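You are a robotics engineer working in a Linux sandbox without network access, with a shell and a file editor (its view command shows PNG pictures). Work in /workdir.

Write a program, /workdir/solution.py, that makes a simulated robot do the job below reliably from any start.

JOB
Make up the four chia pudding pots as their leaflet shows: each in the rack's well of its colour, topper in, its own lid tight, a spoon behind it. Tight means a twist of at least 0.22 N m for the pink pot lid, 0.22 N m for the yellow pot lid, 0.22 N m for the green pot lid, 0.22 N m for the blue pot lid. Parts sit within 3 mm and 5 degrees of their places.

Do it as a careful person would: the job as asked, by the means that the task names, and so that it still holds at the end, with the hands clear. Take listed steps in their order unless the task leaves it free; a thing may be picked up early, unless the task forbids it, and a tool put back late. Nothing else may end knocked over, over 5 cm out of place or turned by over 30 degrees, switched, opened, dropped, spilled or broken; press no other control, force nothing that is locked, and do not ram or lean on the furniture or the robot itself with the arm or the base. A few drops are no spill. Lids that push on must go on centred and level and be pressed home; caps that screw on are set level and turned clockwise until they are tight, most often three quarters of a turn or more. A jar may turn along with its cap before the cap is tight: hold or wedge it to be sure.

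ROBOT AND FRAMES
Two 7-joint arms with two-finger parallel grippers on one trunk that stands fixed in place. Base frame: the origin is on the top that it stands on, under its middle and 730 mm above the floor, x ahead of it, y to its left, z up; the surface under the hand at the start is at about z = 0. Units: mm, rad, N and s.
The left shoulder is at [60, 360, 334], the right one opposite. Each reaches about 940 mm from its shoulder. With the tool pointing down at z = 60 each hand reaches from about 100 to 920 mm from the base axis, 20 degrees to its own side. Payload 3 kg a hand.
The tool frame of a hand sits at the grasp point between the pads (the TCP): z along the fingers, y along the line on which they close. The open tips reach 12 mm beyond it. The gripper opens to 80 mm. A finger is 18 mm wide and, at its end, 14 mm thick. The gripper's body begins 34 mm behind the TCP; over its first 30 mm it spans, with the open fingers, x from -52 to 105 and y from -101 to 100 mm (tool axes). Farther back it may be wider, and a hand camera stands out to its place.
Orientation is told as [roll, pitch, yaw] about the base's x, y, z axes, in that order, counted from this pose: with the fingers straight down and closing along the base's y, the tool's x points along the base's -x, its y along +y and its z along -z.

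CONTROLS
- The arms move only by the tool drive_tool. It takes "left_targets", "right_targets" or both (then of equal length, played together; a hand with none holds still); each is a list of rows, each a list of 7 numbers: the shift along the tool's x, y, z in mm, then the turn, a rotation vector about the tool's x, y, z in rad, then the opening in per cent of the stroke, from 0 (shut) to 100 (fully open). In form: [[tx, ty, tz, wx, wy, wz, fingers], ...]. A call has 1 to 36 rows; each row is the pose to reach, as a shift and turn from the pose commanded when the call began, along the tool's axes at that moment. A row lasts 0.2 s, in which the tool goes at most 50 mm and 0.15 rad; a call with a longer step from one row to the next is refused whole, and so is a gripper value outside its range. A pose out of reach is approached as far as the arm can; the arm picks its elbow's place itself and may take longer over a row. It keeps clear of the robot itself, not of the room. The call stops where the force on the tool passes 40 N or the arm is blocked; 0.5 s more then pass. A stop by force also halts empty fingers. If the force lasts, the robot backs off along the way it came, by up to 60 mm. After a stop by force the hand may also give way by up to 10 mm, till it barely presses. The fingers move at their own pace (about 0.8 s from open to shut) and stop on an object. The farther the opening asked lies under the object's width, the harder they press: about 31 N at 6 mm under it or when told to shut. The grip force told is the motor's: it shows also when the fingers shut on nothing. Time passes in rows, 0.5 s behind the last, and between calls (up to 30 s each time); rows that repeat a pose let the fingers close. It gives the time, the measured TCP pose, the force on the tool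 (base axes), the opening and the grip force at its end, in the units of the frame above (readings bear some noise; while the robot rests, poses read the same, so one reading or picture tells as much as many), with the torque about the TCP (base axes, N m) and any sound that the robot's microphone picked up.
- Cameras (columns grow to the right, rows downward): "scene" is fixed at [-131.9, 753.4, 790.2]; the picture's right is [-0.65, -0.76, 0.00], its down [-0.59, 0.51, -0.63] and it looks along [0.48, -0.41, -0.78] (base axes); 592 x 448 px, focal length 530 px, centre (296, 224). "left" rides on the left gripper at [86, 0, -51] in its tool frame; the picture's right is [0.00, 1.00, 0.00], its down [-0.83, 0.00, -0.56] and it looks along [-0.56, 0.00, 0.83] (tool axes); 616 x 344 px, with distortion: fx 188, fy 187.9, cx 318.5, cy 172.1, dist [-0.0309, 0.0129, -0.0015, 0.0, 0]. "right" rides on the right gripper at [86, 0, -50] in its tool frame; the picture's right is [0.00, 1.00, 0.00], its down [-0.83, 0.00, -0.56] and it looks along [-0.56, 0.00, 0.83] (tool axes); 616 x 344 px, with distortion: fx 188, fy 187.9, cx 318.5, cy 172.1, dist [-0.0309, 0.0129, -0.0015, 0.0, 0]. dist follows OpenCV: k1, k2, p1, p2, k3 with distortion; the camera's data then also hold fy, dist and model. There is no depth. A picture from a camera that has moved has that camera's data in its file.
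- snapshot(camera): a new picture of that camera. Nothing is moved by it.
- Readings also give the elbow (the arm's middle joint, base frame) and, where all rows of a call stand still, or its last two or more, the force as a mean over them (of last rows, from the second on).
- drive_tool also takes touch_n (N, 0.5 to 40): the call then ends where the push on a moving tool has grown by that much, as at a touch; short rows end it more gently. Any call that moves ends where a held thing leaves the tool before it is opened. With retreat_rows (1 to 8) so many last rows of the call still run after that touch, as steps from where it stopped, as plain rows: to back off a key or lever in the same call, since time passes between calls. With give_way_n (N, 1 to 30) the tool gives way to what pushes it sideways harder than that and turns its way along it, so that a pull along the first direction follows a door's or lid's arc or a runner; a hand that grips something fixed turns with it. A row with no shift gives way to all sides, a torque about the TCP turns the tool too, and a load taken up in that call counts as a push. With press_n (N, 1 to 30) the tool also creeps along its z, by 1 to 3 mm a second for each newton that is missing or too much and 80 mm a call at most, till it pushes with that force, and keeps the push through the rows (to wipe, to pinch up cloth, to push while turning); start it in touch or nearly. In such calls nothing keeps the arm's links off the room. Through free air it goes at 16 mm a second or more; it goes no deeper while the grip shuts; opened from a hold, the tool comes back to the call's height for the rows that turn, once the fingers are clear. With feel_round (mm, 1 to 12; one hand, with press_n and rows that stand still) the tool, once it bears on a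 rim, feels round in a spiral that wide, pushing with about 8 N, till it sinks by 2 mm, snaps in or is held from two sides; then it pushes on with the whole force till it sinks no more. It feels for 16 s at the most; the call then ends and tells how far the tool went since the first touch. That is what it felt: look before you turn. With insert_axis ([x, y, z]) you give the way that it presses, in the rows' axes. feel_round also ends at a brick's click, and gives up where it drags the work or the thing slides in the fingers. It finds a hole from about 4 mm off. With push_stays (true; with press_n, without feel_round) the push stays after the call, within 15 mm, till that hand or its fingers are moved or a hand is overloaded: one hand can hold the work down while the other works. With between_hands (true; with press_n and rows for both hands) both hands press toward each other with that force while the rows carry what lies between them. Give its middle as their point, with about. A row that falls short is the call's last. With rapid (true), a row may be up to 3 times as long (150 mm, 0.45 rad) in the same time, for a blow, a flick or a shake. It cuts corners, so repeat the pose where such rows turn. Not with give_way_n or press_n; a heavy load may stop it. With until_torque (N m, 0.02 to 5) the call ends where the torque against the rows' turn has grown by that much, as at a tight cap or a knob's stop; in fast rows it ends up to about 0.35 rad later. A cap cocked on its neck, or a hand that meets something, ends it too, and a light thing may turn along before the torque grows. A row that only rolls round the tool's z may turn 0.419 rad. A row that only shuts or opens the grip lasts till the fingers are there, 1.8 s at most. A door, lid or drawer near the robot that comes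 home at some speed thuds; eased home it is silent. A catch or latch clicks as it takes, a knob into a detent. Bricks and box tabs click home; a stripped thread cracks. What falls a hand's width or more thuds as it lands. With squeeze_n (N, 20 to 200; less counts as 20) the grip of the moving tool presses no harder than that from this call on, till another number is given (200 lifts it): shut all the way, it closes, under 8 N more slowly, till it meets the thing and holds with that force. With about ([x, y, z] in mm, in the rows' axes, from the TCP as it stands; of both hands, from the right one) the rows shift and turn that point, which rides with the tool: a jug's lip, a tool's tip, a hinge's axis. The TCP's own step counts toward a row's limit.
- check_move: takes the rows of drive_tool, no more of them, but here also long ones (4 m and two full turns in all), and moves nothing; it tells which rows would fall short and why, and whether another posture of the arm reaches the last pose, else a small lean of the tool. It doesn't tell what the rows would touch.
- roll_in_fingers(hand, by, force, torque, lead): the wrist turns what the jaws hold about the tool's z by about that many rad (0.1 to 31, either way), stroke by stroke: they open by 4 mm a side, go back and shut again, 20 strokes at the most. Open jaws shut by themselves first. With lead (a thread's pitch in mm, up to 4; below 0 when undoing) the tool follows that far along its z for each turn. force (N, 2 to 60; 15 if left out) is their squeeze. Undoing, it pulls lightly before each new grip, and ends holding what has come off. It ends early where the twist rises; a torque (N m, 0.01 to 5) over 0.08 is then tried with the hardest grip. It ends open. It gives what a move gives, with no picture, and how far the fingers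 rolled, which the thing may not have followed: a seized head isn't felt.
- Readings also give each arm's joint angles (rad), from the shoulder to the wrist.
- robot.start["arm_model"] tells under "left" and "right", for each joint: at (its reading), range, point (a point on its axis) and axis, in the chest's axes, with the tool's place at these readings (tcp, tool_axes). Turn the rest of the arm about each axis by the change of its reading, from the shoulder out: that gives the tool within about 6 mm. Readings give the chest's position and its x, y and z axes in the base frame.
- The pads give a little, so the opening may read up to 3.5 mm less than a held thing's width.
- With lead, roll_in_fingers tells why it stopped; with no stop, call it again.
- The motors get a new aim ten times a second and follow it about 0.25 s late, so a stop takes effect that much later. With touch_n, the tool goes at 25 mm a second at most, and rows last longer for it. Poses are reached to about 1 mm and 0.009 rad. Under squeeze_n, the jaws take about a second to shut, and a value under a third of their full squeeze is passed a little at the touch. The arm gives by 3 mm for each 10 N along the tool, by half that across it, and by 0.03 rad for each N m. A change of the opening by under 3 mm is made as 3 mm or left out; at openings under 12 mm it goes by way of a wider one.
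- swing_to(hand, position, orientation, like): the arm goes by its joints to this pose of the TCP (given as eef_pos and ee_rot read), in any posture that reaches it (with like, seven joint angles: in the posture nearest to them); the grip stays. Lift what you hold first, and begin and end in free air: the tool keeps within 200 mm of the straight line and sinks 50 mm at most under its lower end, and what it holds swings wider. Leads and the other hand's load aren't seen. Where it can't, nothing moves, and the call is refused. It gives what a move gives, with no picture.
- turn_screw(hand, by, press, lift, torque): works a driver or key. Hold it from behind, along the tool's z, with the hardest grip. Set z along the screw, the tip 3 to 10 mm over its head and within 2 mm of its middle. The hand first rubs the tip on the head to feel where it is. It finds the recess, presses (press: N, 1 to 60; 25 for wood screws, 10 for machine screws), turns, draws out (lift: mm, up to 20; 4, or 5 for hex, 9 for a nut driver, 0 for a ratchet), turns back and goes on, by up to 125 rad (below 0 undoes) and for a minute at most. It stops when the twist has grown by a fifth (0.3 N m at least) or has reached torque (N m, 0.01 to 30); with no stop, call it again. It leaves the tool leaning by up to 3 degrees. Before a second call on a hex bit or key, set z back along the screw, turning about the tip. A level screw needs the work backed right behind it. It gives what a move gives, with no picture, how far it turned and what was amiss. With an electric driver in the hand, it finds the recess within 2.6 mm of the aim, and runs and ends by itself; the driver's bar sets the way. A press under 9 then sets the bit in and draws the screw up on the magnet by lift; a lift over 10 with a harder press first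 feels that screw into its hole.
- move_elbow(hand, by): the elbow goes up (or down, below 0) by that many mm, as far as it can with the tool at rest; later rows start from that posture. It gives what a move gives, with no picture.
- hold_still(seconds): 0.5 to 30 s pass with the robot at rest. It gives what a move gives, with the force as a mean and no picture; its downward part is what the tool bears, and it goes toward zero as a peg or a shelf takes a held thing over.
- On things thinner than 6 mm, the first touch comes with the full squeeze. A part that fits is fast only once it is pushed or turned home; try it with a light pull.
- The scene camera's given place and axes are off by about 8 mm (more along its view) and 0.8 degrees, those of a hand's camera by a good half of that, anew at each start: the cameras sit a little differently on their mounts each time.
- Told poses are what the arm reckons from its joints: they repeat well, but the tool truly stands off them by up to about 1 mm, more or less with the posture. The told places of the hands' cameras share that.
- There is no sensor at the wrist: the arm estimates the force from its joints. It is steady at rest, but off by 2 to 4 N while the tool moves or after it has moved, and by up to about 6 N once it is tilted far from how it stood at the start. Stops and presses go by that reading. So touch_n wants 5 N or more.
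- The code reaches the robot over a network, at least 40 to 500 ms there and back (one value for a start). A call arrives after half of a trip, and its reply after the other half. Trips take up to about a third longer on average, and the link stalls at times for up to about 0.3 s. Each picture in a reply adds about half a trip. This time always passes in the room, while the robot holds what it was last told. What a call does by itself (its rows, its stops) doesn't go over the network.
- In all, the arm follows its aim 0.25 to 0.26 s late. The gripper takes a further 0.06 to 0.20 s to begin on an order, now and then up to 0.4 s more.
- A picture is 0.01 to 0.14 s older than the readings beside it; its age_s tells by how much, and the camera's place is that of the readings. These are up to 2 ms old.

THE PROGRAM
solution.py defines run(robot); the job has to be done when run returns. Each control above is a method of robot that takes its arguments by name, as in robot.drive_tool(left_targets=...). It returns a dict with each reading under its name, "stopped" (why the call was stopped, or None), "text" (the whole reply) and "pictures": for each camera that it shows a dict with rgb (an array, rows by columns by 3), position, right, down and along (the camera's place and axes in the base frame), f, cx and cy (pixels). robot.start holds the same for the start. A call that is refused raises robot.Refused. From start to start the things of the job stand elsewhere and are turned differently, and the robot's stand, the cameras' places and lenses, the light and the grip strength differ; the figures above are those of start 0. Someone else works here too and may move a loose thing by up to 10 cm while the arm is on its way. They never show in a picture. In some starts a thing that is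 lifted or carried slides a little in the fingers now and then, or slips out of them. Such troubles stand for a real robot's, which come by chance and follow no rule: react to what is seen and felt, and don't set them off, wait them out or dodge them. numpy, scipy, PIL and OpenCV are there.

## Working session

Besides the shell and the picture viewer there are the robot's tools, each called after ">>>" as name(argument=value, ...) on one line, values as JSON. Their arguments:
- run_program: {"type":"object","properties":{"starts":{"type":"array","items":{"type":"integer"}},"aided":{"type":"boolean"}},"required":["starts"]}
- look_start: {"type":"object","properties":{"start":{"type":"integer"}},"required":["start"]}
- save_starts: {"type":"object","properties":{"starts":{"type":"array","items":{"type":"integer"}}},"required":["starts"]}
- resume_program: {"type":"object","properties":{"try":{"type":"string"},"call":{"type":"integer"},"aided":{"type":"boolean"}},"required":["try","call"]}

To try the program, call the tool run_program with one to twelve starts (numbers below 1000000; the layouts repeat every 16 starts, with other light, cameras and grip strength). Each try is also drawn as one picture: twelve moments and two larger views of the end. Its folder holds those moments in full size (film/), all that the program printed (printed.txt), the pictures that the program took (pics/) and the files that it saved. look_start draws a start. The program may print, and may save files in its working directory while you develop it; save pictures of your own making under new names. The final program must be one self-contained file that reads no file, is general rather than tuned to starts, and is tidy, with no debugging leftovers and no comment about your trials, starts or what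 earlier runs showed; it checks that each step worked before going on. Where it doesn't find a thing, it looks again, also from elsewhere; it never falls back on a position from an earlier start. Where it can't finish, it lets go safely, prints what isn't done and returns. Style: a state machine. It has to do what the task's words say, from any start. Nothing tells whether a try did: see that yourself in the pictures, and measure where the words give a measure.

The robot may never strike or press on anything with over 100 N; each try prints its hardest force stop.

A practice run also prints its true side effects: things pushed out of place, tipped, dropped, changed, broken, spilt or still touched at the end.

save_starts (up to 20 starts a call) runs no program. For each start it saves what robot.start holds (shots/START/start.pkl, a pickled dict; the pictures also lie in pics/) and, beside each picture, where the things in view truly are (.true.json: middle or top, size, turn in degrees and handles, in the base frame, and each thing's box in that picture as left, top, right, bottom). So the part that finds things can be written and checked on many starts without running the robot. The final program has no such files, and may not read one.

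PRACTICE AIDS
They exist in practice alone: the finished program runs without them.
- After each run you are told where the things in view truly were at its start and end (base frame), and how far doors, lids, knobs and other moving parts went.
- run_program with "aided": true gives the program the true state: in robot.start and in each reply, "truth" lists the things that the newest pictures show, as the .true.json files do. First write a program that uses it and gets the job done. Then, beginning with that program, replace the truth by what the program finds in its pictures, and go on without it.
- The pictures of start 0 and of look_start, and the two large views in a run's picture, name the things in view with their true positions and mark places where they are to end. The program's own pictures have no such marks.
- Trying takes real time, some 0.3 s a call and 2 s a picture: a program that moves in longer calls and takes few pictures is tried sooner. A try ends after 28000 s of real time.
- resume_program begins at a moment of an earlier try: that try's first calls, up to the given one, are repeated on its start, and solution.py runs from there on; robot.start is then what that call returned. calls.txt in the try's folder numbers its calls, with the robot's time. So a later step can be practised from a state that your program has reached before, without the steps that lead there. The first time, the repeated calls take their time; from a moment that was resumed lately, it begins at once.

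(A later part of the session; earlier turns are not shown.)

```bash
cd /workdir; cat src/d_shapes.py src/e_room.py
```

```text
# ---------------------------------------------------------------------------------------------
# The things of the job. A shape's origin is the middle of its foot.
# ---------------------------------------------------------------------------------------------

COLOURS = ("pink", "yellow", "green", "blue")
TOPPING = {"pink": "strawberry", "yellow": "granola", "green": "strawberry", "blue": "granola"}

RACK_DEPTH, RACK_LENGTH, DECK_TOP, RAIL_TOP, RAIL_FRONT = 102.0, 340.0, 20.0, 40.0, 31.0
WELL_X, WELL_PITCH, WELL_RADIUS, WELL_FLOOR = -15.0, 86.0, 27.2, 5.2
HOLE_X, HOLE_RADIUS = 41.0, 4.1
POT_RADIUS, POT_HEIGHT, BAND_FOOT, BAND_TOP = 27.1, 78.0, 29.3, 51.4
TOPPER_RADIUS, TOPPER_HEIGHT, TOPPER_RIM, TOPPING_TOP = 26.0, 25.5, 25.2, 18.0
LID_RADIUS, LID_HEIGHT, LID_TOP_RADIUS, LID_WINDOW = 29.45, 27.5, 28.65, 21.65
THREAD_TURN, THREAD_DEPTH = rad(450), 5.0
COMB_LENGTH, COMB_FLOOR, RIDGE_X, RIDGE_TOP, RIDGE_WIDTH = 180.0, 3.5, 30.7, 20.0, 6.0
SPOON_LENGTH, HANDLE_RADIUS, BOWL_LENGTH, BOWL_WIDTH = 120.0, 3.95, 36.5, 24.0
SPOON_PITCH, SPOON_FOOT, SPOON_REST = 46.0, -45.0, 19.5


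def spokes(count):
    angles = (np.arange(count) + 0.5) * math.tau / count
    return np.stack([np.cos(angles), np.sin(angles), np.zeros(count)], -1)


def circle(centre, radius, inward, cue, count=72):
    """A level circle whose cue lies 'inside', 'outside', 'above' or 'below' it."""
    out = spokes(count)
    sides = {"inside": -out, "outside": out, "above": out * 0 + UP, "below": out * 0 - UP}
    return Edge(centre + radius * out, np.cross(UP, out), sides[inward], cue)


def segment(start, end, inward, cue, spacing=3.0):
    count = max(2, int(norm(end - start) / spacing))
    points = start + np.linspace(0.06, 0.94, count)[:, None] * (end - start)
    return Edge(points, np.tile(unit(end - start), (count, 1)), np.tile(inward, (count, 1)), cue)


def facing(edge, eye):
    """For a circle about the z axis: the cosine at which the wall under each point faces the eye."""
    sight = (eye - edge.points)[:, :2]
    out = edge.points[:, :2] / np.linalg.norm(edge.points[:, :2], axis=1, keepdims=True)
    return (sight * out).sum(1) / np.linalg.norm(sight, axis=1)


def flanks(radius, foot, top, eye, cue):
    """The two lines that bound a cylinder about the z axis, as the eye sees it."""
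    away = norm(eye[:2])
    if away < radius + 0.25 * abs(eye[2] - top):
        return []
    outs = [heading(math.atan2(eye[1], eye[0]) + side * math.acos(radius / away)) for side in (-1, 1)]
    return [segment(radius * out + foot * UP, radius * out + top * UP, -out, cue, 1.5) for out in outs]


def block_outline(front, back, half_length, top, eye, cue, sides):
    """A block's outline against the table: the foot of each side in view, else its top edge."""
    edges = []
    walls = {"f": (vec(front, -half_length, 0), vec(front, half_length, 0), vec(-1, 0, 0)),
             "b": (vec(back, -half_length, 0), vec(back, half_length, 0), vec(1, 0, 0)),
             "l": (vec(front, half_length, 0), vec(back, half_length, 0), vec(0, 1, 0)),
             "r": (vec(front, -half_length, 0), vec(back, -half_length, 0), vec(0, -1, 0))}
    for start, end, out in (walls[side] for side in sides):
        beyond = (eye - start) @ out / max(eye[2], 1)
        if beyond > 0.25:
            edges.append(segment(start, end, UP, cue, 4))
        elif beyond < -0.02:
            edges.append(segment(start + top * UP, end + top * UP, -out, cue, 4))
    return edges


def hidden(points, eye, foot, radius, height):
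    """Which of some points an upright cylinder hides from an eye above it."""
    start, sight = points - foot, eye - points
    nearest = -(start * sight)[:, :2].sum(1) / (sight[:, :2] ** 2).sum(1)
    share = np.clip(nearest, np.maximum(-start[:, 2], 0) / sight[:, 2], (height - start[:, 2]) / sight[:, 2])
    return (share >= 0) & (np.linalg.norm((start + share[:, None] * sight)[:, :2], axis=1) < radius)


def from_rectangle(x, y, depth, length):
    return np.maximum(np.abs(x) - depth / 2, np.abs(y) - length / 2)


@dataclass
class Block:
    """Room that is taken, from the table up to a top: a rectangle, grown by a radius."""
    place: np.ndarray
    top: float
    radius: float = 0.0
    half: tuple = (0.0, 0.0)
    yaw: float = 0.0

    def distance(self, points):
        over = np.abs((points - self.place) @ rot_z(self.yaw)[:, :2]) - self.half
        beside = np.linalg.norm(np.maximum(over, 0), axis=-1) + np.minimum(over.max(-1), 0) - self.radius
        above = points[..., 2] - self.top
        return np.hypot(np.maximum(beside, 0), np.maximum(above, 0)) + np.minimum(np.maximum(beside, above), 0)


class Shape:
    """A thing with a pose.

    outline(eye) gives its edges as seen from a point in its own frame. template(x, y) gives, for
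    the coarse search over its turns, (cue, height, distance outside the area that shows the cue at
    that height). Twins are the turns that the template does not tell apart.
    """
    turns, twins, radius = (0.0,), (0.0,), 0.0
    spread, least_support = vec(4, 4, 0, 0, 0, 0), 0.4

    def __init__(self, name):
        self.name, self.place, self.axes = name, np.zeros(3), np.eye(3)

    @property
    def yaw(self):
        return yaw_of(self.axes)

    def point(self, local):
        return self.place + local @ self.axes.T

    def take(self, fit):
        self.place, self.axes = fit.place, fit.axes

    def matches(self, pictures, fit):
        """Whether what has this shape's outline in a fitted pose is also of its kind."""
        return True


class Part(Shape):
    """A thing to be put in place.

    It reads a width between the pads and is held with the fingertips so far over its foot. On the
    way down its foot is guided from the height of entry on, and comes to rest at that of its seat.
    """
    height = width = tips = entry = seat = 0.0
    tolerance, rests = 5.0, (0,)
    play, leeway = vec(3, 1.5, 3, 0, 0.04, 0), vec(2, 2, 4, 0.03, 0.03, 0)

    def __init__(self, name, kind):
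        super().__init__(name)
        self.kind, self.moves = kind, 0

    def body(self):
        """Points on its surface, in its own frame."""
        return np.vstack([self.radius * spokes(20) + z * UP for z in (0, self.height / 2, self.height)])

    def blocks(self):
        return [Block(self.place, self.place[2] + self.height, self.radius)]

    def is_at(self, fit):
        return fit is not None and norm(fit.place - self.place) < 5 and fit.tilt < rad(5)


class Pot(Part):
    radius, height, width = POT_RADIUS, POT_HEIGHT, 53.5
    tips, entry, seat = 50.0, DECK_TOP, 6.0

    @property
    def cue(self):
        """The band's colour; the pudding's brown bleeds into the pink one."""
        return "rose" if self.kind == "pink" else self.kind

    def outline(self, eye):
        arcs = [circle(z * UP, POT_RADIUS, side, self.cue, 96) for z, side in ((BAND_FOOT, "above"), (BAND_TOP, "below"))]
        return [arc.where(facing(arc, eye) > 0.25) for arc in arcs]

    def template(self, x, y):
        outside = np.hypot(x, y) - POT_RADIUS
        return [(self.kind, BAND_FOOT, outside), (self.kind, BAND_TOP, -outside)]


class FallenPot(Part):
    """A pot on its side. The origin lies under the middle of its band, and its x points to the mouth."""
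    radius, width, tips, neck = POT_RADIUS, Pot.width, 15.0, 21.0
    turns, twins, spread = np.radians(np.arange(0, 180, 15)), (0.0, math.pi), vec(4, 4, 0, 0, 0, 0.2)
    foot, tipped = vec(-(BAND_FOOT + BAND_TOP) / 2, 0, POT_RADIUS), rot_y(math.pi / 2)

    def __init__(self, pot):
        super().__init__(f"fallen {pot.name}", pot.kind)
        self.pot = pot

    def posed_pot(self):
        self.pot.place, self.pot.axes = self.point(self.foot), self.axes @ self.tipped
        return self.pot

    def outline(self, eye):
        eye = (eye - self.foot) @ self.tipped
        edges = self.pot.outline(eye) + flanks(POT_RADIUS, BAND_FOOT, BAND_TOP, eye, self.pot.cue)
        return [edge.moved(self.foot, self.tipped) for edge in edges]

    def matches(self, pictures, fit):
        """The end with the pudding is redder than the empty neck."""
        ends = [fit.place + np.array(list(product(side * np.arange(20, 33, 3), range(-12, 13, 4), [38]))) @ fit.axes.T
                for side in (-1, 1)]
        pudding, neck = (np.concatenate([p.sample(p.chroma()[..., 0], end) for p in pictures]) for end in ends)
        return min(len(pudding), len(neck)) > 10 and np.median(pudding) > np.median(neck)

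    def template(self, x, y):
        return [(self.kind, 1.5 * POT_RADIUS, from_rectangle(x, y, BAND_TOP - BAND_FOOT, 2 * POT_RADIUS))]

    def body(self):
        return self.foot + self.pot.body() @ self.tipped.T

    def blocks(self):
        return [Block(self.place, self.place[2] + 2 * POT_RADIUS, 0, (POT_HEIGHT / 2, POT_RADIUS), self.yaw)]


class Topper(Part):
    radius, height, width = TOPPER_RADIUS, TOPPER_HEIGHT, 50.5
    tips, entry, seat = 14.0, 84.0, 71.3

    def outline(self, eye):
        return [circle(TOPPER_HEIGHT * UP, TOPPER_RIM, "inside", "ridge")]

    def matches(self, pictures, fit):
        points = fit.place + np.vstack([radius * spokes(12) for radius in (5, 10)]) + TOPPING_TOP * UP
        red, brown = (np.concatenate([p.sample(p.shade(cue), points) for p in pictures]) for cue in ("red", "brown"))
        return len(red) > 0 and (red if self.kind == "strawberry" else brown).mean() > 0.5

    def template(self, x, y):
        return [(cue, TOPPER_HEIGHT, np.abs(np.hypot(x, y) - TOPPER_RIM) - 2) for cue in ("light", "grey")]


class Lid(Part):
    radius, height, width = LID_RADIUS, LID_HEIGHT, 58.4
    tips, entry, seat, tolerance = 6.0, 97.0, 77.0, 4.0

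    def outline(self, eye):
        foot = circle(0 * UP, LID_RADIUS, "above", self.kind)
        top = circle(LID_HEIGHT * UP, LID_TOP_RADIUS, "inside", self.kind)
        return [foot.where(facing(foot, eye) > 0.15), top.where(facing(top, eye) < -0.1),
                circle(LID_HEIGHT * UP, LID_WINDOW, "outside", self.kind, 48),
                *flanks(LID_RADIUS, 0, LID_HEIGHT - 2, eye, self.kind)]

    def template(self, x, y):
        r = np.hypot(x, y)
        return [(self.kind, 0.0, r - LID_RADIUS), (self.kind, LID_HEIGHT, r - LID_TOP_RADIUS),
                (self.kind, LID_HEIGHT, LID_WINDOW - r)]


class Spoon(Part):
    """Its z runs from the handle's end to the bowl, and its hollow faces its -x. In the rail it has no slot."""
    radius, height, width = BOWL_WIDTH / 2, SPOON_LENGTH, 6.9
    entry, seat, tolerance, rests = RAIL_TOP, 29.0, 4.0, (0, 8, 16, 24)
    spread, play = vec(2, 2, 0, 0, 0, 0), vec(0.2, 1.5, 2, 0.02, 0, 0)
    leeway, least_support = vec(2, 2, 4, 0.06, 0.06, 0), 0.55

    def __init__(self, slot):
        super().__init__("spoon", "spoon")
        self.slot = slot

    def stand(self, foot, axes):
        self.slot, self.place, self.axes = None, foot, rot_z(yaw_of(axes))

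    def outline(self, eye):
        bowl = spokes(40)
        out = np.stack([0 * bowl[:, 0], bowl[:, 1], bowl[:, 0]], -1)
        size = vec(0, BOWL_WIDTH, BOWL_LENGTH) / 2
        rim = Edge((SPOON_LENGTH - size[2]) * UP + out * size, np.cross(vec(1, 0, 0), out) * size / 15, -out, "any")
        end = circle(0 * UP, HANDLE_RADIUS - 1, "above", "any", 48)
        edges = [*flanks(HANDLE_RADIUS, -3, SPOON_LENGTH - BOWL_LENGTH - 4, eye, "any"), rim.where(bowl[:, 0] > -0.8),
                 end.where(facing(end, eye) * np.sign(eye[2]) > 0.6)]
        return [edge.where(edge.points[:, 2] >= (RAIL_TOP - Pot.seat) * (self.slot is None)) for edge in edges]

    def body(self):
        return np.array([(0, y, z) for z in np.linspace(0, SPOON_LENGTH, 13) for y in (-4, 4)])

    def blocks(self):
        return [Block(point, point[2] + 4, self.radius if z > SPOON_LENGTH - BOWL_LENGTH else HANDLE_RADIUS)
                for z in np.linspace(4, SPOON_LENGTH - 8, 8) for point in [self.point(z * UP)]]


class Rack(Shape):
    """Its x points from the wells to the spoons' rail, its y to the pink end."""
    turns = np.radians(np.arange(-30, 31, 3))
    spread = vec(8, 8, 0, 0, 0, 0.03)

    def __init__(self):
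        super().__init__("rack")
        self.stacks, self.spoons = ({colour: [] for colour in COLOURS} for _ in range(2))

    @staticmethod
    def well(colour):
        return vec(WELL_X, WELL_PITCH * (1.5 - COLOURS.index(colour)), WELL_FLOOR)

    def filling(self, shape, colour):
        """What is in the well, from the pot upward, or in the hole into which a kind of part goes."""
        return (self.spoons if shape is Spoon else self.stacks)[colour]

    def inside(self, colours=COLOURS):
        return [part for colour in colours for part in self.stacks[colour] + self.spoons[colour]]

    def hole(self, colour):
        return vec(HOLE_X, self.well(colour)[1], RAIL_TOP)

    def seat(self, part, colour):
        """Where a part's foot comes to rest, in the rack's frame."""
        return at_height(self.hole(colour) if isinstance(part, Spoon) else self.well(colour), part.seat)

    def take(self, fit):
        turn = fit.axes @ self.axes.T
        self.place, self.axes = at_height(fit.place, 0), fit.axes
        for colour in COLOURS:
            for part in self.inside([colour]):
                part.place, part.axes = at_height(self.point(self.seat(part, colour)), part.place[2]), turn @ part.axes

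    def outline_round(self, focus, radius):
        """The outline function of a part of the rack only."""
        def outline(eye):
            return [edge.where(np.linalg.norm((edge.points - focus)[:, :2], axis=1) < radius)
                    for edge in self.outline(eye)]
        return outline

    def outline(self, eye):
        edges = block_outline(-RACK_DEPTH / 2, RAIL_FRONT, RACK_LENGTH / 2, DECK_TOP, eye, "white", "flr")
        edges += block_outline(RAIL_FRONT, RACK_DEPTH / 2, RACK_LENGTH / 2, RAIL_TOP, eye, "white", "blr")
        edges += [circle(self.hole(colour), HOLE_RADIUS, "outside", "white", 16) for colour in COLOURS]
        for colour in (c for c in COLOURS if not self.stacks[c]):
            middle = self.well(colour)
            for z, other in ((DECK_TOP, WELL_FLOOR), (WELL_FLOOR, DECK_TOP)):
                ring = circle(at_height(middle, z), WELL_RADIUS, "inside", colour, 48)
                passing = ring.points + (eye - ring.points) * (other - z) / (eye[2] - z)
                edges.append(ring.where(np.linalg.norm((passing - middle)[:, :2], axis=1) < WELL_RADIUS - 1.5))
        for colour, parts in self.stacks.items():
            for part in parts[:2 if len(parts) == 2 else 1]:
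                seat = self.seat(part, colour)
                edges += [edge.moved(seat) for edge in part.outline(eye - seat)]
        for colour, part in ((colour, part) for colour in COLOURS for part in self.stacks[colour]):
            body = self.seat(part, colour) - THREAD_DEPTH * UP, part.radius - 1.5, part.height + THREAD_DEPTH
            edges = [edge.where(~hidden(edge.points, eye, *body)) for edge in edges]
< truncated lines 328-439 >
...         *(Topper(f"{TOPPING[colour]} topper", TOPPING[colour]) for colour in COLOURS)]
        self.bases = [Block(np.zeros(3), 1000, 60)]
        for arm in arms:
            self.bases += [Block(at_height(arm.shoulder, 0), top, radius) for top, radius in ((155, 86), (400, 60))]
        self.clutter = VOXEL_ORIGIN[2] + VOXEL * np.indices(VOXEL_COUNTS)[2] - CLUTTER_TOP

    def blocks(self, ignore=()):
        shapes = (shape for shape in (self.rack, self.comb, *self.parts) if shape not in ignore)
        return self.bases + [block for shape in shapes for block in shape.blocks()]

    def seat_for(self, part, colour):
        near = self.rack.filling(type(part), colour)
        return Seat(self.rack.point(self.rack.seat(part, colour)), part.entry - part.seat + ABOVE, near)

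    def later(self, part=None):
        """The room with four full pots in the rack, and without the parts that go in before a given one."""
        room = copy.copy(self)
        room.bases = self.bases + [Block(self.rack.point(self.rack.well(c)), FULL_POT_TOP, LID_RADIUS) for c in COLOURS]
        gone = {Pot: Pot, Topper: (Pot, Topper), Lid: Part}.get(type(part), ())
        room.parts = [other for other in self.parts if not isinstance(other, gone)]
        return room

    def bare_spots(self, arms):
        """Places on the table, between things that stand on it and so not beyond its edge, the roomiest first."""
        known = np.array([thing.place[:2] for thing in (self.rack, self.comb, *self.parts, *self.bases)])
        spots = np.array(list(product(*(np.arange(low, high, 30) for low, high in zip(known.min(0), known.max(0))), [1])))
        spots = spots[Delaunay(known).find_simplex(spots[:, :2]) >= 0]
        room = [block.distance(spots) for block in self.blocks()] + [self.from_clutter(spots)]
        room += [np.linalg.norm((spots - arm.shoulder)[:, :2], axis=1) - 200 for arm in arms]
        room = np.min(room, axis=0)
        chosen = []
        for k in np.argsort(-room):
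            if room[k] > LID_RADIUS + 15 and all(norm(spots[k] - other) > 50 for other in chosen):
                chosen.append(at_height(spots[k], 0))
        return chosen[:16]

    def carve(self, pictures):
        """Take as clutter the room that no picture sees through to the bare table.

        Over a bare spot all is taken to be free, except by the wall, from which things may jut out.
        """
        voxels = VOXEL_ORIGIN + VOXEL * np.moveaxis(np.indices(VOXEL_COUNTS), 0, -1)
        low = voxels[:, :, :int(CLUTTER_TOP / VOXEL)]
        free = np.zeros(low.shape[:3], bool)
        for picture in pictures:
            for part in self.parts:
                picture.hide(part.point(part.body()))
            table = cv2.erode(picture.shade("brown") * picture.clear, np.ones((3, 3)))
            free |= look_up(table, picture.project(low)) > 0.5
        taken = np.zeros(VOXEL_COUNTS, bool)
        taken[:, :, :low.shape[2]] = np.logical_and.accumulate(~free, axis=2) | (~free & (low[..., 0] > OVERHANGS_FROM))
        taken[:, :, low.shape[2]:] = voxels[:, :, low.shape[2]:, 0] > OVERHANGS_FROM
        for block in self.blocks():
            taken[block.distance(voxels[:, :, 0]) < 25] = False
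        outside, inside = ndimage.distance_transform_edt(~taken), ndimage.distance_transform_edt(taken)
        self.clutter = VOXEL * np.where(taken, 0.5 - inside, outside - 0.5)

    def from_clutter(self, points):
        cells = np.moveaxis((points - VOXEL_ORIGIN) / VOXEL, -1, 0)
        return ndimage.map_coordinates(self.clutter, cells, order=1, mode="nearest")

    def clearance(self, points, ignore=()):
        """The least distance from some points to what is known to stand about."""
        points = points.reshape(-1, 3)
        middle = points.mean(0)
        extent = np.linalg.norm(points - middle, axis=1).max()
        near = [block for block in self.blocks(ignore) if block.distance(middle) < extent + 30]
        return min([30.0, points[:, 2].min() + 8] + [block.distance(points).min() for block in near])

    def cost(self, arm, places, axes, opening, ignore=(), least_margin=2):
        """How awkward it is for a hand to pass through some places in one orientation."""
        margin = min(arm.margin(place, axes) for place in places)
        if margin < least_margin:
            return math.inf
        cloud = np.array(places)[:, None] + hand_points(opening) @ axes.T
        free = self.clearance(cloud, ignore)
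        if free < 1.5:
            return math.inf
        crowding = np.maximum(18 - self.from_clutter(cloud), 0)
        return (0.2 * max(0.0, 30 - margin) + 0.25 * max(0.0, 14 - free) ** 2
                + 0.5 * crowding.max() + 2 * math.sqrt(crowding.sum() / 12) + 0.3 * arm.intrusion(places[0], axes))

    def route(self, arm, start, point, yaw, lean, load, lane):
        """The least height at which a hand and its load pass all in their way (or infinity), and the poses.

        Where the route begins or ends close to clutter, it only has to draw away from it.
        """
        body = hand_points(arm.opening)[::2]
        if load is not None:
            body = np.vstack([body, load.points()])
        things = [block for block in self.blocks([load and load.part]) if block.top < HEIGHTS[-1]]
        ends = np.array([place + body @ axes.T for place, axes in (start, (point, attitude(yaw, lean)))])
        room_at_ends = self.from_clutter(ends) - 2

        def passes(place, axes):
            cloud = place + body @ axes.T
            wanted = (room_at_ends + 0.2 * np.linalg.norm((cloud - ends)[..., :2], axis=-1)).min(0)
            return ((self.from_clutter(cloud) > np.minimum(wanted, 12)).all()
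                    and all(block.distance(cloud).min() > 20 for block in things))

        for height in HEIGHTS:
            up, across, down = arm.arc(start, point, yaw, lean, height, lane)
            if all(passes(*pose) for pose in across):
                return height, up + across + down
        return math.inf, up + across + down

    def way_to(self, arm, point, yaw, lean, load=None, before=(), after=()):
        """A route that the arm can follow between some poses before and after it, or None. Loads go low."""
        routes = [self.route(arm, before[-1] if before else arm.pose, point, yaw, lean, load, lane) for lane in LANES]
        routes.sort(key=lambda route: route[0] if load else route[0] == math.inf)
        return next((way for _, way in routes if arm.can_follow(before, way, after)), None)


@dataclass
class Load:
    """A part in a hand, and its pose in the tool's axes."""
    part: Part
    place: np.ndarray
    axes: np.ndarray

    @classmethod
    def of(cls, part, tool_place, tool_axes):
        return cls(part, tool_axes.T @ (part.place - tool_place), tool_axes.T @ part.axes)

    @property
    def lean(self):
        """The hand's lean at which the part is upright."""
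        return math.atan2(self.axes[0, 2], -self.axes[2, 2])

    def points(self):
        return self.place + self.part.body() @ self.axes.T

    def tool_pose(self, foot, yaw):
        axes = attitude(yaw, self.lean)
        return foot - axes @ self.place, axes


@dataclass
class Grip:
    """A way to take a part."""
    cost: float
    arm: Arm
    part: Part
    yaw: float
    lean: float
    raised: float = 0.0

    @property
    def axes(self):
        return attitude(self.yaw, self.lean)

    @property
    def rights(self):
        """Whether it takes a fallen pot by the neck, so as to stand it up."""
        return isinstance(self.part, FallenPot) and self.lean in RIGHTING_LEANS

    @property
    def opening(self):
        return min(self.part.width + 19, FULL_OPENING)

    def places(self):
        """The TCP's places on the way in: where it hovers, over the part, and round it."""
        if isinstance(self.part, Spoon):
            point = self.part.point(SPOON_GRIP * UP) + 1.2 * UP
        else:
            height = self.part.tips + self.raised + tip_drop(self.lean)
            point = self.part.point(vec(FallenPot.neck * self.rights, 0, height))
        return [point + LIFT * UP - HOVER * self.axes[:, 2], point + LIFT * UP, point]

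    def load(self, pose=None):
        """The part as it lies in the hand, which is in the planned pose unless another is given."""
        return Load.of(self.part.posed_pot() if self.rights else self.part, *(pose or (self.places()[-1], self.axes)))

    def lookout(self):
        """Where the hand waits to look: a leaning camera sees a pot's band only from the side."""
        aside = 90 if isinstance(self.part, Pot) and self.lean > 0 else 0
        return self.places()[0] + aside * self.axes[:, 1]

    def likeness(self, point, axes):
        """From 0 to 1, how nearly the hand takes up the room that it does in another pose."""
        apart = 1 - np.abs((self.axes * axes).sum(0)[1:])
        return math.exp(-6 * apart.sum() - (norm(self.places()[-1] - point) / 40) ** 2)


def seat_yaws(room, arm, load, seat):
    """The costs of the yaws at which a load can be lowered to a seat, least first."""
    options = []
    for yaw in YAWS if seat.yaw is None else [seat.yaw - yaw_of(attitude(0, load.lean) @ load.axes)]:
        point, axes = load.tool_pose(seat.place, yaw)
        places = [point + up * UP for up in (0, 20, seat.rise)]
        cost = room.cost(arm, places, axes, load.part.width + 12, [load.part, *seat.near])
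        options.append((cost + abs(arm.swivel(point, yaw)), yaw))
    return sorted(option for option in options if option[0] < math.inf)


def takes_for(room, arm, part, lean):
    """The grips at one lean by which a hand can take a part, best first."""
    yaws, raises, ignore = YAWS, [0.0], [part]
    if isinstance(part, Spoon):
        yaws, ignore = [yaw_of(part.axes, 2)], [part, room.comb]
    if isinstance(part, FallenPot):
        yaws, raises = ([part.yaw], raises) if lean in RIGHTING_LEANS else ([part.yaw, part.yaw + math.pi], [0.0, SHALLOW])
    leaning = 20 * lean + 10 * (lean > STEADY_LEAN)
    grips = [Grip(leaning + abs(arm.swivel(part.place, yaw)) + 3 * raised, arm, part, yaw, lean, raised)
             for yaw, raised in product(yaws, raises)]
    for grip in grips:
        grip.cost += room.cost(arm, [grip.lookout(), *grip.places()], grip.axes, grip.opening, ignore)
        grip.cost += 40 * sum(grip.likeness(*pose) for pose in room.barred)
    return sorted((grip for grip in grips if grip.cost < math.inf), key=lambda grip: grip.cost)


def grips_for(room, arms, part, seat):
    """The grips by which a part can be taken and then put on a seat, best first."""
    grips, leans = [], [SPOON_LEAN] if isinstance(part, Spoon) else LEANS
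    if isinstance(part, FallenPot):
        leans = RIGHTING_LEANS if seat.yaw is None else TURNING_LEANS
    for lean, arm in product(leans, arms):
        if len(grips) > 3 and 20 * lean > grips[3].cost:
            break
        seats = None
        for grip in takes_for(room, arm, part, lean)[:12:3 if seat.yaw is None else 1]:
            if seats is None or seat.yaw is not None:
                seats = seat_yaws(room, arm, grip.load(), seat)
            grips += [replace(grip, cost=grip.cost + cost) for cost, _ in seats[:1]]
        grips.sort(key=lambda grip: grip.cost)
    return grips


def effort(room, arms, part, leans=LEANS):
    """The cost of the best grip for a part, counting all easy grips alike."""
    least = math.inf
    for lean, arm in product(leans, arms):
        if least > EASY:
            least = min([least] + [grip.cost for grip in takes_for(room, arm, part, lean)])
    return max(least, EASY)


def hemmed_in(room, arms, part):
    """Whether a part will be awkward to take when its turn comes, and more so than it is now."""
    then = effort(room.later(part), arms, part)
    return then > EASY and then > effort(room, arms, part) + 4


def spots_for(room, arms, part):
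    """Seats on the bare table from which a part will be easy to take when its turn comes."""
    later, moved = room.later(part), copy.copy(part)
    for spot in room.later().bare_spots(arms):
        moved.place = spot
        if effort(later, arms, moved) <= EASY:
            yield Seat(spot)


def remedies(room, arms, fallen):
    """Moves, as (extra cost, part, seat): stand a fallen pot up, lay it down better, or take a neighbour away."""
    rest, moved = copy.copy(room), copy.copy(fallen)
    rest.parts = [part for part in room.parts if part is not fallen]
    upright = Pot(fallen.pot.name, fallen.kind)
    stands = [room.seat_for(upright, fallen.kind), *islice(spots_for(rest, arms, upright), 4)]
    yield from ((0, fallen, seat) for seat in stands)

    beds = []
    for spot, yaw in product(rest.bare_spots(arms), YAWS[::3]):
        moved.place, moved.axes = spot, rot_z(yaw)
        if norm(spot - fallen.place) + 80 * abs(wrap(yaw - fallen.yaw)) > 40 and rest.clearance(moved.point(moved.body())) > 5:
            beds.append((effort(rest, arms, moved, RIGHTING_LEANS), Seat(spot, yaw=yaw)))
    for _, bed in sorted(beds, key=lambda option: option[0])[:12]:
        moved.place, moved.axes = bed.place, rot_z(bed.yaw)
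        costs = [grip.cost for seat in stands[:2] for grip in grips_for(rest, arms, moved, seat)]
        if costs:
            yield min(costs) + 15, fallen, bed

    for part in rest.parts:
        gap = fallen.blocks()[0].distance(part.place + UP) - part.radius
        if gap < 25 and not isinstance(part, (Spoon, FallenPot)) and part not in room.rack.inside():
            yield from ((70 + gap, part, spot) for spot in islice(spots_for(room, arms, part), 3))


@dataclass
class Sweep:
    """The yaws, from first to last, through which a hand can turn about a point's vertical."""
    cost: float
    arm: Arm
    lean: float
    first: float
    last: float

    @property
    def span(self):
        return abs(self.first - self.last)

    def point(self, tips):
        return tips + tip_drop(self.lean) * UP

    def poses(self, tips):
        return [(self.point(tips), attitude(yaw, self.lean)) for yaw in np.linspace(self.first, self.last, 9)]


def sweeps_for(room, arms, tips, opening, ignore, leans):
    """The free clockwise sweeps of fingers whose tips are at a place, and parts of those."""
    sweeps = []
    for lean, arm in ((lean, arm) for lean in leans for arm in arms):
        yaws = arm.bearing(tips) + arm.outward * np.arange(*ROLL_RANGE, rad(5))
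        places = [tips + (tip_drop(lean) + up) * UP for up in (0, 20, ABOVE)]
        costs = np.array([room.cost(arm, places, attitude(yaw, lean), opening, ignore, 6) for yaw in yaws])
        for run in ndimage.find_objects(ndimage.label(costs < 45)[0]):
            low, high = yaws[run].min(), yaws[run].max()
            sweeps += [Sweep(costs[run].mean(), arm, lean, high - (high - low) * early, low + (high - low) * late)
                       for early, late in ((0, 0), (0.15, 0.15), (0.5, 0), (0, 0.5), (0.35, 0.35))]
    return [sweep for sweep in sweeps if sweep.span > rad(25)]
```

```bash
cd /workdir; sed -n 326,379p src/d_shapes.py; sed -n 1,62p src/e_room.py
```

```text
            body = self.seat(part, colour) - THREAD_DEPTH * UP, part.radius - 1.5, part.height + THREAD_DEPTH
            edges = [edge.where(~hidden(edge.points, eye, *body)) for edge in edges]
        return edges

    def template(self, x, y):
        parts = [("grey", DECK_TOP, from_rectangle(x, y, RACK_DEPTH, RACK_LENGTH))]
        for colour in COLOURS:
            z = WELL_FLOOR + BAND_FOOT if self.stacks[colour] else (WELL_FLOOR + DECK_TOP) / 2
            parts.append((colour, z, np.hypot(x - WELL_X, y - self.well(colour)[1]) - WELL_RADIUS + 2))
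        return parts

    def blocks(self):
        rail = (RACK_DEPTH / 2 - RAIL_FRONT) / 2
        return [Block(self.place, DECK_TOP, 0, (RACK_DEPTH / 2, RACK_LENGTH / 2), self.yaw),
                Block(self.point(vec(RAIL_FRONT + rail, 0, 0)), RAIL_TOP, 0, (rail, RACK_LENGTH / 2), self.yaw)]


class Comb(Shape):
    """The spoons lie across its two ridges, their bowls toward its x."""
    turns = np.radians(np.arange(-45, 46, 3))
    spread = vec(6, 6, 0, 0, 0, 0.05)

    def __init__(self):
        super().__init__("spoon comb")
        self.spoons = [Spoon(slot) for slot in range(4)]

    def take(self, fit):
        super().take(fit)
        for spoon in self.spoons:
            spoon.place = self.point(vec(SPOON_FOOT, SPOON_PITCH * (1.5 - spoon.slot), SPOON_REST))
            spoon.axes = self.axes @ rot_y(math.pi / 2)

    @staticmethod
    def from_handles(y):
        return np.abs(np.abs(np.abs(y) - SPOON_PITCH) - SPOON_PITCH / 2) - HANDLE_RADIUS

    def outline(self, eye):
        edges = block_outline(RIDGE_WIDTH - RIDGE_X, RIDGE_X - RIDGE_WIDTH, COMB_LENGTH / 2, COMB_FLOOR, eye, "slate", "lr")
        for middle in (-RIDGE_X, RIDGE_X):
            for side in (-1, 1):
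                x = middle + side * RIDGE_WIDTH / 2
                edge = segment(vec(x, -COMB_LENGTH / 2, RIDGE_TOP), vec(x, COMB_LENGTH / 2, RIDGE_TOP), vec(-side, 0, 0), "white")
                edges.append(edge.where(self.from_handles(edge.points[:, 1]) > 5))
        return edges

    def template(self, x, y):
        return [("slate", RIDGE_TOP / 2, from_rectangle(x, y, 2 * RIDGE_X + RIDGE_WIDTH, COMB_LENGTH)),
                ("brown", SPOON_REST, np.where(np.abs(x) < RIDGE_X, self.from_handles(y), np.inf))]

    def blocks(self):
        return [Block(self.point(vec(side * RIDGE_X, 0, 0)), RIDGE_TOP, 0,
                      (RIDGE_WIDTH / 2, COMB_LENGTH / 2), self.yaw) for side in (-1, 1)]


# ---------------------------------------------------------------------------------------------
# The room, and poses of the hand in it
# ---------------------------------------------------------------------------------------------

VOXEL, VOXEL_ORIGIN, VOXEL_COUNTS = 10.0, vec(-100, -700, 5), (95, 160, 40)
CLUTTER_TOP, OVERHANGS_FROM = 310.0, 650.0
YAWS = np.radians(np.arange(0, 360, 10))
LEANS = np.radians([0, 8, 16, 24, 32, 40, 48, 55])
HEIGHTS = (130, 160, 190, 220, 250, 295, 340)
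LANES = (None, 400, 330, 480)
LIFT, HOVER, ABOVE = 30.0, 65.0, 45.0
FULL_POT_TOP, EASY = 100.0, 25.0
STEADY_LEAN = rad(50)  # beyond this a round part tends to swing in the fingers
SPOON_LEAN, SPOON_GRIP = rad(36), 59.0
TURNING_LEANS, RIGHTING_LEANS, SHALLOW = LEANS[:5], LEANS[5:], 8.0


def box_points(*spans):
    """Points on the faces of a box, given by its spans along x, y and z."""
    ticks = [np.linspace(low, high, math.ceil((high - low) / 13) + 1) for low, high in spans]
    grid = np.stack(np.meshgrid(*ticks, indexing="ij"), -1)
    on_face = np.ones(grid.shape[:3], bool)
    on_face[1:-1, 1:-1, 1:-1] = False
    return grid[on_face]


HAND_BODY = np.vstack([box_points((-20, 20), (-101, 101), (-108, -35)), box_points((-26, 26), (-60, 60), (-108, -64)),
                       box_points((-52, -30), (-17, 17), (-82, -46)), box_points((20, 75), (-12, 12), (-100, -72)),
                       box_points((75, 113), (-15, 15), (-83, -50)),
                       *(46 * spokes(16) + z * UP for z in range(-240, -114, 25))])
FINGER = np.array([(x, y, z) for x in (-10, 0, 10) for joint in FINGER_PARTS for y, z in joint + ((22, -14),)])


def hand_points(opening):
    finger = FINGER + (0, opening / 2, 0)
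    return np.vstack([HAND_BODY, finger, finger * (1, -1, 1)])


def tip_drop(lean):
    """How far the lowest corner of a fingertip lies under the TCP."""
    return 12 * math.cos(lean) + 9 * abs(math.sin(lean))


@dataclass
class Seat:
    """Where a part's foot is to rest, how high over that it is brought, what it is put onto, and its yaw if any."""
    place: np.ndarray
    rise: float = LIFT
    near: tuple = ()
    yaw: float = None


class Room:
    """What stands on the table: the robot's own bases, the things of the job, and other clutter."""

    def __init__(self, arms):
        self.rack, self.comb, self.parts, self.barred = Rack(), Comb(), [], []
        self.kit = [*(Lid(f"{colour} lid", colour) for colour in COLOURS),
                    *(Pot(f"{colour} pot", colour) for colour in COLOURS),
                    *(Topper(f"{TOPPING[colour]} topper", TOPPING[colour]) for colour in COLOURS)]
        self.bases = [Block(np.zeros(3), 1000, 60)]
        for arm in arms:
```

```bash
cd /workdir; sed -n 1,380p src/f_job.py
```

```text
# ---------------------------------------------------------------------------------------------
# Looking about
# ---------------------------------------------------------------------------------------------

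LOOKING_DOWN = rad(34)
SURVEY_VIEWS = (("right", 390, -130), ("right", 390, 130), ("left", 390, 520), ("left", 390, 260))
SPARE_VIEWS = (("left", 450, 390), ("left", 330, 680), ("right", 450, 0), ("right", 420, -330))
SURVEY_SHIFTS = (0, 60, -60)
VIEW_YAWS, VIEW_LEANS = np.radians([-140, -40, 0, 40, 140, 180]), np.radians([-32, -16, 0, 16])
TABLE_MIDDLE, TABLE_HALF = vec(330, 170), vec(320, 620)


class Crew:
    """The two arms in the room: one works while the other is parked, and both look for things."""

    def __init__(self, robot):
        self.arms = {side: Arm(robot, side) for side in ("right", "left")}
        self.room = Room(self.arms.values())
        self.parked = set()
        self.worker = self.load = None

    def travel(self, arm, point, yaw, lean):
        way = self.room.way_to(arm, point, yaw, lean, self.load)
        if way is None and self.load is None:
            arm.swing_home()
            way = self.room.way_to(arm, point, yaw, lean)
        if way is None:
            raise Trouble(f"the {arm.side} arm finds no way")
        arm.travel(way)

    def park(self, arm):
        if arm not in self.parked:
            self.travel(arm, arm.home, arm.bearing(arm.home), 0)
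            self.parked.add(arm)

    def make_way_for(self, arm):
        for other in self.arms.values():
            if other is not arm:
                self.park(other)
        self.parked.discard(arm)
        self.worker = arm

    def go(self, arm, point, yaw, lean):
        self.make_way_for(arm)
        self.travel(arm, point, yaw, lean)

    def view_from(self, side, x, y):
        arm = self.arms[side]
        self.go(arm, vec(x, y, 340), 0, LOOKING_DOWN)
        return arm.camera.snap()

    def views_of(self, place, away=180, leans=VIEW_LEANS):
        """Two pictures of a place, from so far away to different sides."""
        options, yaws, pictures = [], [], []
        for arm, yaw, lean in product(self.arms.values(), self.room.rack.yaw + VIEW_YAWS, leans):
            axes = attitude(yaw, lean)
            point = at_height(place - away * heading(yaw), 260) - axes @ arm.camera.seat[0]
            cost = self.room.cost(arm, [point], axes, FULL_OPENING, least_margin=8)
            options.append((cost + 10 * abs(lean) + 20 * (arm in self.parked), arm, point, yaw, lean))
        for cost, arm, point, yaw, lean in sorted(options, key=lambda option: option[0]):
            if len(pictures) < 2 and cost < math.inf and all(abs(wrap(yaw - taken)) > 1 for taken in yaws):
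                self.make_way_for(arm)
                arm.opening = FULL_OPENING
                way = self.room.way_to(arm, point, yaw, lean)
                if way:
                    arm.travel(way)
                    yaws.append(yaw)
                    pictures.append(arm.camera.snap())
        if not pictures:
            raise Trouble("no hand can go to look")
        return pictures

    def calibrate(self, arm, pictures):
        """Learn a camera's error and colour cast from the rack, seen from three sides."""
        rack, camera = self.room.rack, arm.camera
        for swivel in np.radians([-90, 0, 90]) - arm.outward * rad(25):
            options = []
            for along, lean in ((along, rad(lean)) for along in range(-130, 131, 20) for lean in (10, 20, 30)):
                point = rack.point(vec(20, along, 180))
                yaw = arm.bearing(point) + swivel
                axes = attitude(yaw, lean)
                merit = min(arm.margin(point, axes), 25) - 0.1 * abs(along) - 6 * lean - 0.2 * arm.intrusion(point, axes)
                options.append((merit, tuple(point), yaw, lean))
            _, point, yaw, lean = max(options)
            self.go(arm, vec(*point), yaw, lean)
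            pictures.append(camera.snap())
        own = [picture for picture in pictures if picture.camera is camera]
        fit = fit_shape(rack.outline, own, rack.place, rack.axes, rack.spread, (10, 8, 6, 4, 3, 2, 2), calibrate=True)
        if not fit.holds(0.5):
            raise Trouble(f"the {arm.side} camera does not show the rack where it was found")
        rack.take(fit)
        camera.error = fit.camera_error
        floors = [np.vstack([p.sample(p.chroma(), rack.point(rack.well(colour) + 8 * spokes(24))) for p in own]) - chroma
                  for colour, chroma in WELL_CHROMA.items()]
        camera.cast += np.mean([np.median(floor, 0) for floor in floors if len(floor)], 0)
        for picture in own:
            picture.renew()

    def find(self, shape, pictures, centre=TABLE_MIDDLE, half_size=TABLE_HALF):
        """Look for a thing that stands on the table, and take its pose. Tells whether it was found."""
        others = self.room.blocks([shape]) if isinstance(shape, Part) else []
        fits = []
        guesses = search(shape, pictures, centre, half_size, count=14 if others else 2)
        for place, axes in guesses + [(at_height(shape.place, 0), rot_z(shape.yaw))]:
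            if all(block.distance(place + UP) > shape.radius - 8 for block in others if block.top > 1):
                fits += [fit_shape(shape.outline, pictures, place, rot_z(turn) @ axes, shape.spread) for turn in shape.twins]
        fits = [fit for fit in fits if fit.holds(shape.least_support, 40) and shape.matches(pictures, fit)]
        if fits:
            shape.take(max(fits, key=lambda fit: fit.support * fit.count ** 0.25))
        return bool(fits)

    def confirm(self, shape, pictures):
        """Refine a thing's pose. Tells whether it still is about where it was."""
        fit = fit_shape(shape.outline, pictures, shape.place, shape.axes, shape.spread, (8, 5, 3, 2))
        there = fit.holds(shape.least_support) and shape.matches(pictures, fit)
        if there:
            shape.take(fit)
        return there

    def locate_rack(self, pictures):
        if not self.find(self.room.rack, pictures, self.room.rack.place, vec(130, 130)):
            raise Trouble("the rack is not where it was")

    def find_rack(self, pictures, spare):
        rack = self.room.rack
        while not any(self.find(rack, [picture]) for picture in pictures[::-1]):
            if not spare:
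                raise Trouble("the rack is nowhere to be seen")
            pictures.append(self.view_from(*spare.pop(0)))
        for side in ("left", "right"):
            if not self.arms[side].camera.error.any():
                self.calibrate(self.arms[side], pictures)
        self.confirm(rack, pictures)

    def survey(self, shift):
        """Find the rack and all that is not in it yet, from further places if need be."""
        room = self.room
        first, spare = ([(side, x, y + shift) for side, x, y in views] for views in (SURVEY_VIEWS, SPARE_VIEWS))
        pictures = [self.view_from(*view) for view in first]
        room.parts = room.rack.inside()
        room.carve(pictures)
        self.find_rack(pictures, spare)
        wanted = [room.comb] + [part for part in room.kit if part not in room.parts]
        while True:
            for shape in list(wanted):
                if self.find(shape, pictures):
                    wanted.remove(shape)
                    room.parts += [shape] if isinstance(shape, Part) else shape.spoons
            if not wanted or not spare:
                break
            room.carve(pictures)
            pictures += [self.view_from(*spare.pop(0)) for _ in spare[:2]]
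            room.carve(pictures)
        room.parts += [fallen for fallen in (FallenPot(pot) for pot in wanted if isinstance(pot, Pot))
                       if self.find(fallen, pictures)]
        room.carve(pictures)


# ---------------------------------------------------------------------------------------------
# The job
# ---------------------------------------------------------------------------------------------

class State(Enum):
    SURVEY = auto()
    STAND_UP = auto()
    MAKE_ROOM = auto()
    CHOOSE = auto()
    FETCH = auto()
    LAY_DOWN = auto()
    INSERT = auto()
    TIGHTEN = auto()
    TURN = auto()
    CHECK = auto()
    RELEASE = auto()
    SET_DOWN = auto()
    INSPECT = auto()
    FINISH = auto()
    END = auto()


@dataclass
class Step:
    """One thing to do for the pot of one colour. Stages are taken in the leaflet's order."""
    stage: int
    state: State
    shape: type
    colour: str
    text: str
    done: bool = False
    tries: int = 0

    def takes(self, part):
        return isinstance(part, self.shape) and part.kind in (self.colour, TOPPING[self.colour], "spoon")


RECIPE = ((0, State.FETCH, Pot, "{} pot in its well"), (1, State.FETCH, Topper, "topper in the {} pot"),
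          (2, State.FETCH, Lid, "{} lid on"), (2, State.TIGHTEN, Lid, "{} lid tight"),
          (3, State.FETCH, Spoon, "spoon behind the {} pot"), (3, State.TURN, Spoon, "spoon facing the {} pot"))
AFTER_TROUBLE = {State.SURVEY: State.SURVEY, State.CHECK: State.SURVEY, State.RELEASE: State.SET_DOWN,
                 State.SET_DOWN: State.FINISH, State.INSPECT: State.CHOOSE, State.FINISH: State.END}
MOST_TRIES, MOST_SURVEYS, MOST_INSPECTIONS, MOST_MOVES, MOST_REMEDIES = 5, 15, 3, 2, 8
LIGHT_PUSH, MEDIUM_PUSH, _, FIRM_PUSH = PUSH_STEPS = (10.0, 18.0, 24.0, 29.0)
TIGHT_TWIST = 0.26
RUN_DOWN, LONGEST_STROKE, FIRM_STROKE = rad(470), rad(240), rad(45)
LID_OPENING, BOWL_OPENING, BOWL_TIPS, BOWL_THICKNESS = 70.0, 22.0, 95.5, 5.0
MOST_PECKS, PECK_AREA = 30, 1.3
ASIDE = np.radians([0, 45, -45, 90, -90])


class Job(Crew):
    def __init__(self, robot):
        super().__init__(robot)
        self.refused = robot.Refused
        self.steps = [Step(stage, state, shape, colour, text.format(colour))
                      for colour in COLOURS for stage, state, shape, text in RECIPE]
        self.step = self.grip = self.spot = None
        self.suspect = None  # a part that, if it is lost, may be in the step's place
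        self.surveys = self.inspections = 0

    def run(self):
        states = {State.SURVEY: self.look_round, State.STAND_UP: self.stand_up,
                  State.MAKE_ROOM: self.make_room, State.CHOOSE: self.choose,
                  State.FETCH: self.fetch, State.LAY_DOWN: self.lay_down, State.INSERT: self.insert,
                  State.TIGHTEN: self.tighten, State.TURN: self.turn, State.CHECK: self.check,
                  State.RELEASE: self.release, State.SET_DOWN: self.set_down, State.INSPECT: self.inspect,
                  State.FINISH: self.finish}
        state = State.SURVEY
        while state is not State.END:
            try:
                state = states[state]()
            except (Trouble, self.refused) as trouble:
                print(f"{self.step.text if self.step else 'Looking round'}: {trouble}")
                state = AFTER_TROUBLE.get(state, State.RELEASE)

    def look_round(self):
        self.surveys += 1
        if self.surveys > MOST_SURVEYS:
            return State.FINISH
        self.survey(SURVEY_SHIFTS[(self.surveys - 1) % len(SURVEY_SHIFTS)])
        return State.STAND_UP

    def upcoming(self):
        """The next open step of each pot; a pot whose step has been given up is left as it is."""
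        steps = [next((s for s in self.steps if s.colour == colour and not s.done), None) for colour in COLOURS]
        return [step for step in steps if step and step.tries < MOST_TRIES]

    def choose(self):
        if not self.upcoming():
            return State.INSPECT if self.inspections < MOST_INSPECTIONS else State.FINISH
        self.step = min(self.upcoming(), key=lambda step: (step.stage, step.tries, step.state is State.FETCH))
        self.step.tries += 1
        self.grip = self.suspect = None
        return self.step.state

    # -- Taking a part ------------------------------------------------------------------------

    def loose_parts(self):
        return [part for part in self.room.parts if part not in self.room.rack.inside()]

    def way_to_seat(self, arm, load, seat, before=()):
        """The yaw at which a hand can lower a load to a seat and the route there, or None."""
        for _, yaw in seat_yaws(self.room, arm, load, seat)[:12:2]:
            over, _ = load.tool_pose(seat.place + seat.rise * UP, yaw)
            down_and_up = [load.tool_pose(seat.place + up * UP, yaw) for up in (-4, ABOVE, 2 * ABOVE)]
            way = self.room.way_to(arm, over, yaw, load.lean, load, before, down_and_up)
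            if way:
                return yaw, way
        return None

    def carry_to(self, seat):
        """Bring the load over a seat. Gives the hand's yaw there."""
        found = self.way_to_seat(self.grip.arm, self.load, seat)
        if not found:
            raise Trouble(f"the hand cannot bring the {self.load.part.name} to its place")
        self.grip.arm.travel(found[1])
        self.check_load()
        return found[0]

    def approach(self, parts, seat):
        """Bring a hand to where it can take one of some parts and carry it to a seat. Tells whether one can."""
        grips = [grip for part in parts for grip in grips_for(self.room, self.arms.values(), part, seat)]
        for grip in sorted(grips, key=lambda g: g.cost + 2 * (g.arm in self.parked))[:16]:
            arm, poses = grip.arm, [(place, grip.axes) for place in grip.places()]
            self.make_way_for(arm)
            arm.opening = FULL_OPENING
            way = self.room.way_to(arm, grip.lookout(), grip.yaw, grip.lean, after=poses)
            if way:
                self.grip = grip
                arm.travel(way)
                if self.way_to_seat(arm, grip.load(), seat, poses + poses[::-1]):
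                    return True
        return False

    def pick_up(self):
        grip = self.grip
        arm, part = grip.arm, grip.part
        picture = arm.camera.snap()
        if not self.confirm(self.room.comb if isinstance(part, Spoon) else part, [picture]):
            raise Trouble(f"the {part.name} is not where it was")
        if isinstance(part, Spoon):
            if not self.confirm(part, [picture]):
                self.room.comb.spoons.remove(part)
                raise Trouble("the spoon is not in its slot")
            grip.yaw = yaw_of(part.axes, 2)
        if isinstance(part, FallenPot):
            grip.yaw += wrap(2 * (part.yaw - grip.yaw)) / 2
        hover, over, around = grip.places()
        arm.opening = grip.opening
        arm.move_to(hover, grip.axes)
        if arm.is_barred(over, grip.axes, 9) or arm.is_barred(around, grip.axes):
            raise Trouble(f"the fingers met something beside the {part.name}")
        arm.close_on(part.width, part.name)
        self.load = grip.load(arm.pose)
        self.suspect = self.room.parts[self.room.parts.index(part)] = self.load.part
        arm.move([(over, grip.axes), (hover, grip.axes)])
        self.check_load()

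    def fetch(self):
        step, room = self.step, self.room
        parts = [part for part in self.loose_parts() if step.takes(part)]
        if not parts:
            self.suspect = next((part for part in room.kit if step.takes(part) and part not in room.parts), None)
            raise Trouble("the part has not been found")
        if not self.approach(parts, room.seat_for(parts[0], step.colour)):
            raise Trouble(f"no hand can take the {parts[0].name}")
        self.pick_up()
        if self.grip.lean > STEADY_LEAN:
            spots = spots_for(room, self.arms.values(), self.load.part)
            self.spot = next((spot for spot in spots if self.way_to_seat(self.grip.arm, self.load, spot)), None)
            if self.spot:
                return State.LAY_DOWN
        return State.INSERT

    def stand_up(self):
        """Look at a fallen pot from above, and take up what has to be moved so that it stands again."""
        room, arms = self.room, self.arms.values()
        self.step = self.grip = self.suspect = None
        for fallen in (part for part in room.parts if isinstance(part, FallenPot) and part.pot.moves < MOST_REMEDIES):
            fallen.pot.moves += 1
            if not self.find(fallen, self.views_of(fallen.place, 30, [LOOKING_DOWN]), fallen.place, vec(60, 60)):
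                raise Trouble(f"the {fallen.name} is not where it was")
            moves = [(extra + grip.cost, part, seat) for extra, part, seat in remedies(room, arms, fallen)
                     for grip in grips_for(room, arms, part, seat)[:1]]
            for _, part, self.spot in sorted(moves, key=lambda move: move[0])[:8]:
                if self.approach([part], self.spot):
                    if self.spot.place[2] > 0:
                        self.step = next(step for step in self.steps if step.takes(fallen.pot))
                    self.pick_up()
                    return State.INSERT if self.step else State.LAY_DOWN
        return State.MAKE_ROOM

    def make_room(self):
        """Take up a part if the pots in the rack would be in the way of the hand that is to fetch it."""
        room, arms = self.room, self.arms.values()
        self.step = self.grip = self.suspect = None
        parts = [part for part in self.loose_parts() if isinstance(part, (Topper, Lid)) and part.moves < MOST_MOVES]
        for part in sorted(parts, key=lambda p: p.moves):
            spots = spots_for(room, arms, part) if hemmed_in(room, arms, part) else ()
            self.spot = next((spot for spot in spots if grips_for(room, arms, part, spot)), None)
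            if self.spot and self.approach([part], self.spot):
                part.moves += 1
                self.pick_up()
                return State.LAY_DOWN
        return State.CHOOSE

    def lay_down(self):
        """Put the load on a bare spot of the table, from which it is taken anew."""
        arm, part, yaw = self.grip.arm, self.load.part, self.carry_to(self.spot)
        if self.grip.rights:
            self.measure_load(arm.camera.snap())
            yaw = self.carry_to(self.spot)
        arm.is_barred(*self.load.tool_pose(self.spot.place - UP, yaw))
        self.let_go()
        part.place, part.axes, self.suspect = self.spot.place, rot_z(self.spot.yaw or 0), None
        if not self.find(part, [arm.camera.snap()], part.place, vec(40, 40)) and self.grip.rights:
            raise Trouble(f"the {part.name} does not stand")
        return State.CHOOSE if self.step else State.STAND_UP

    def holding(self):
        return self.load is not None and abs(self.grip.arm.width - self.load.part.width) < 4
```

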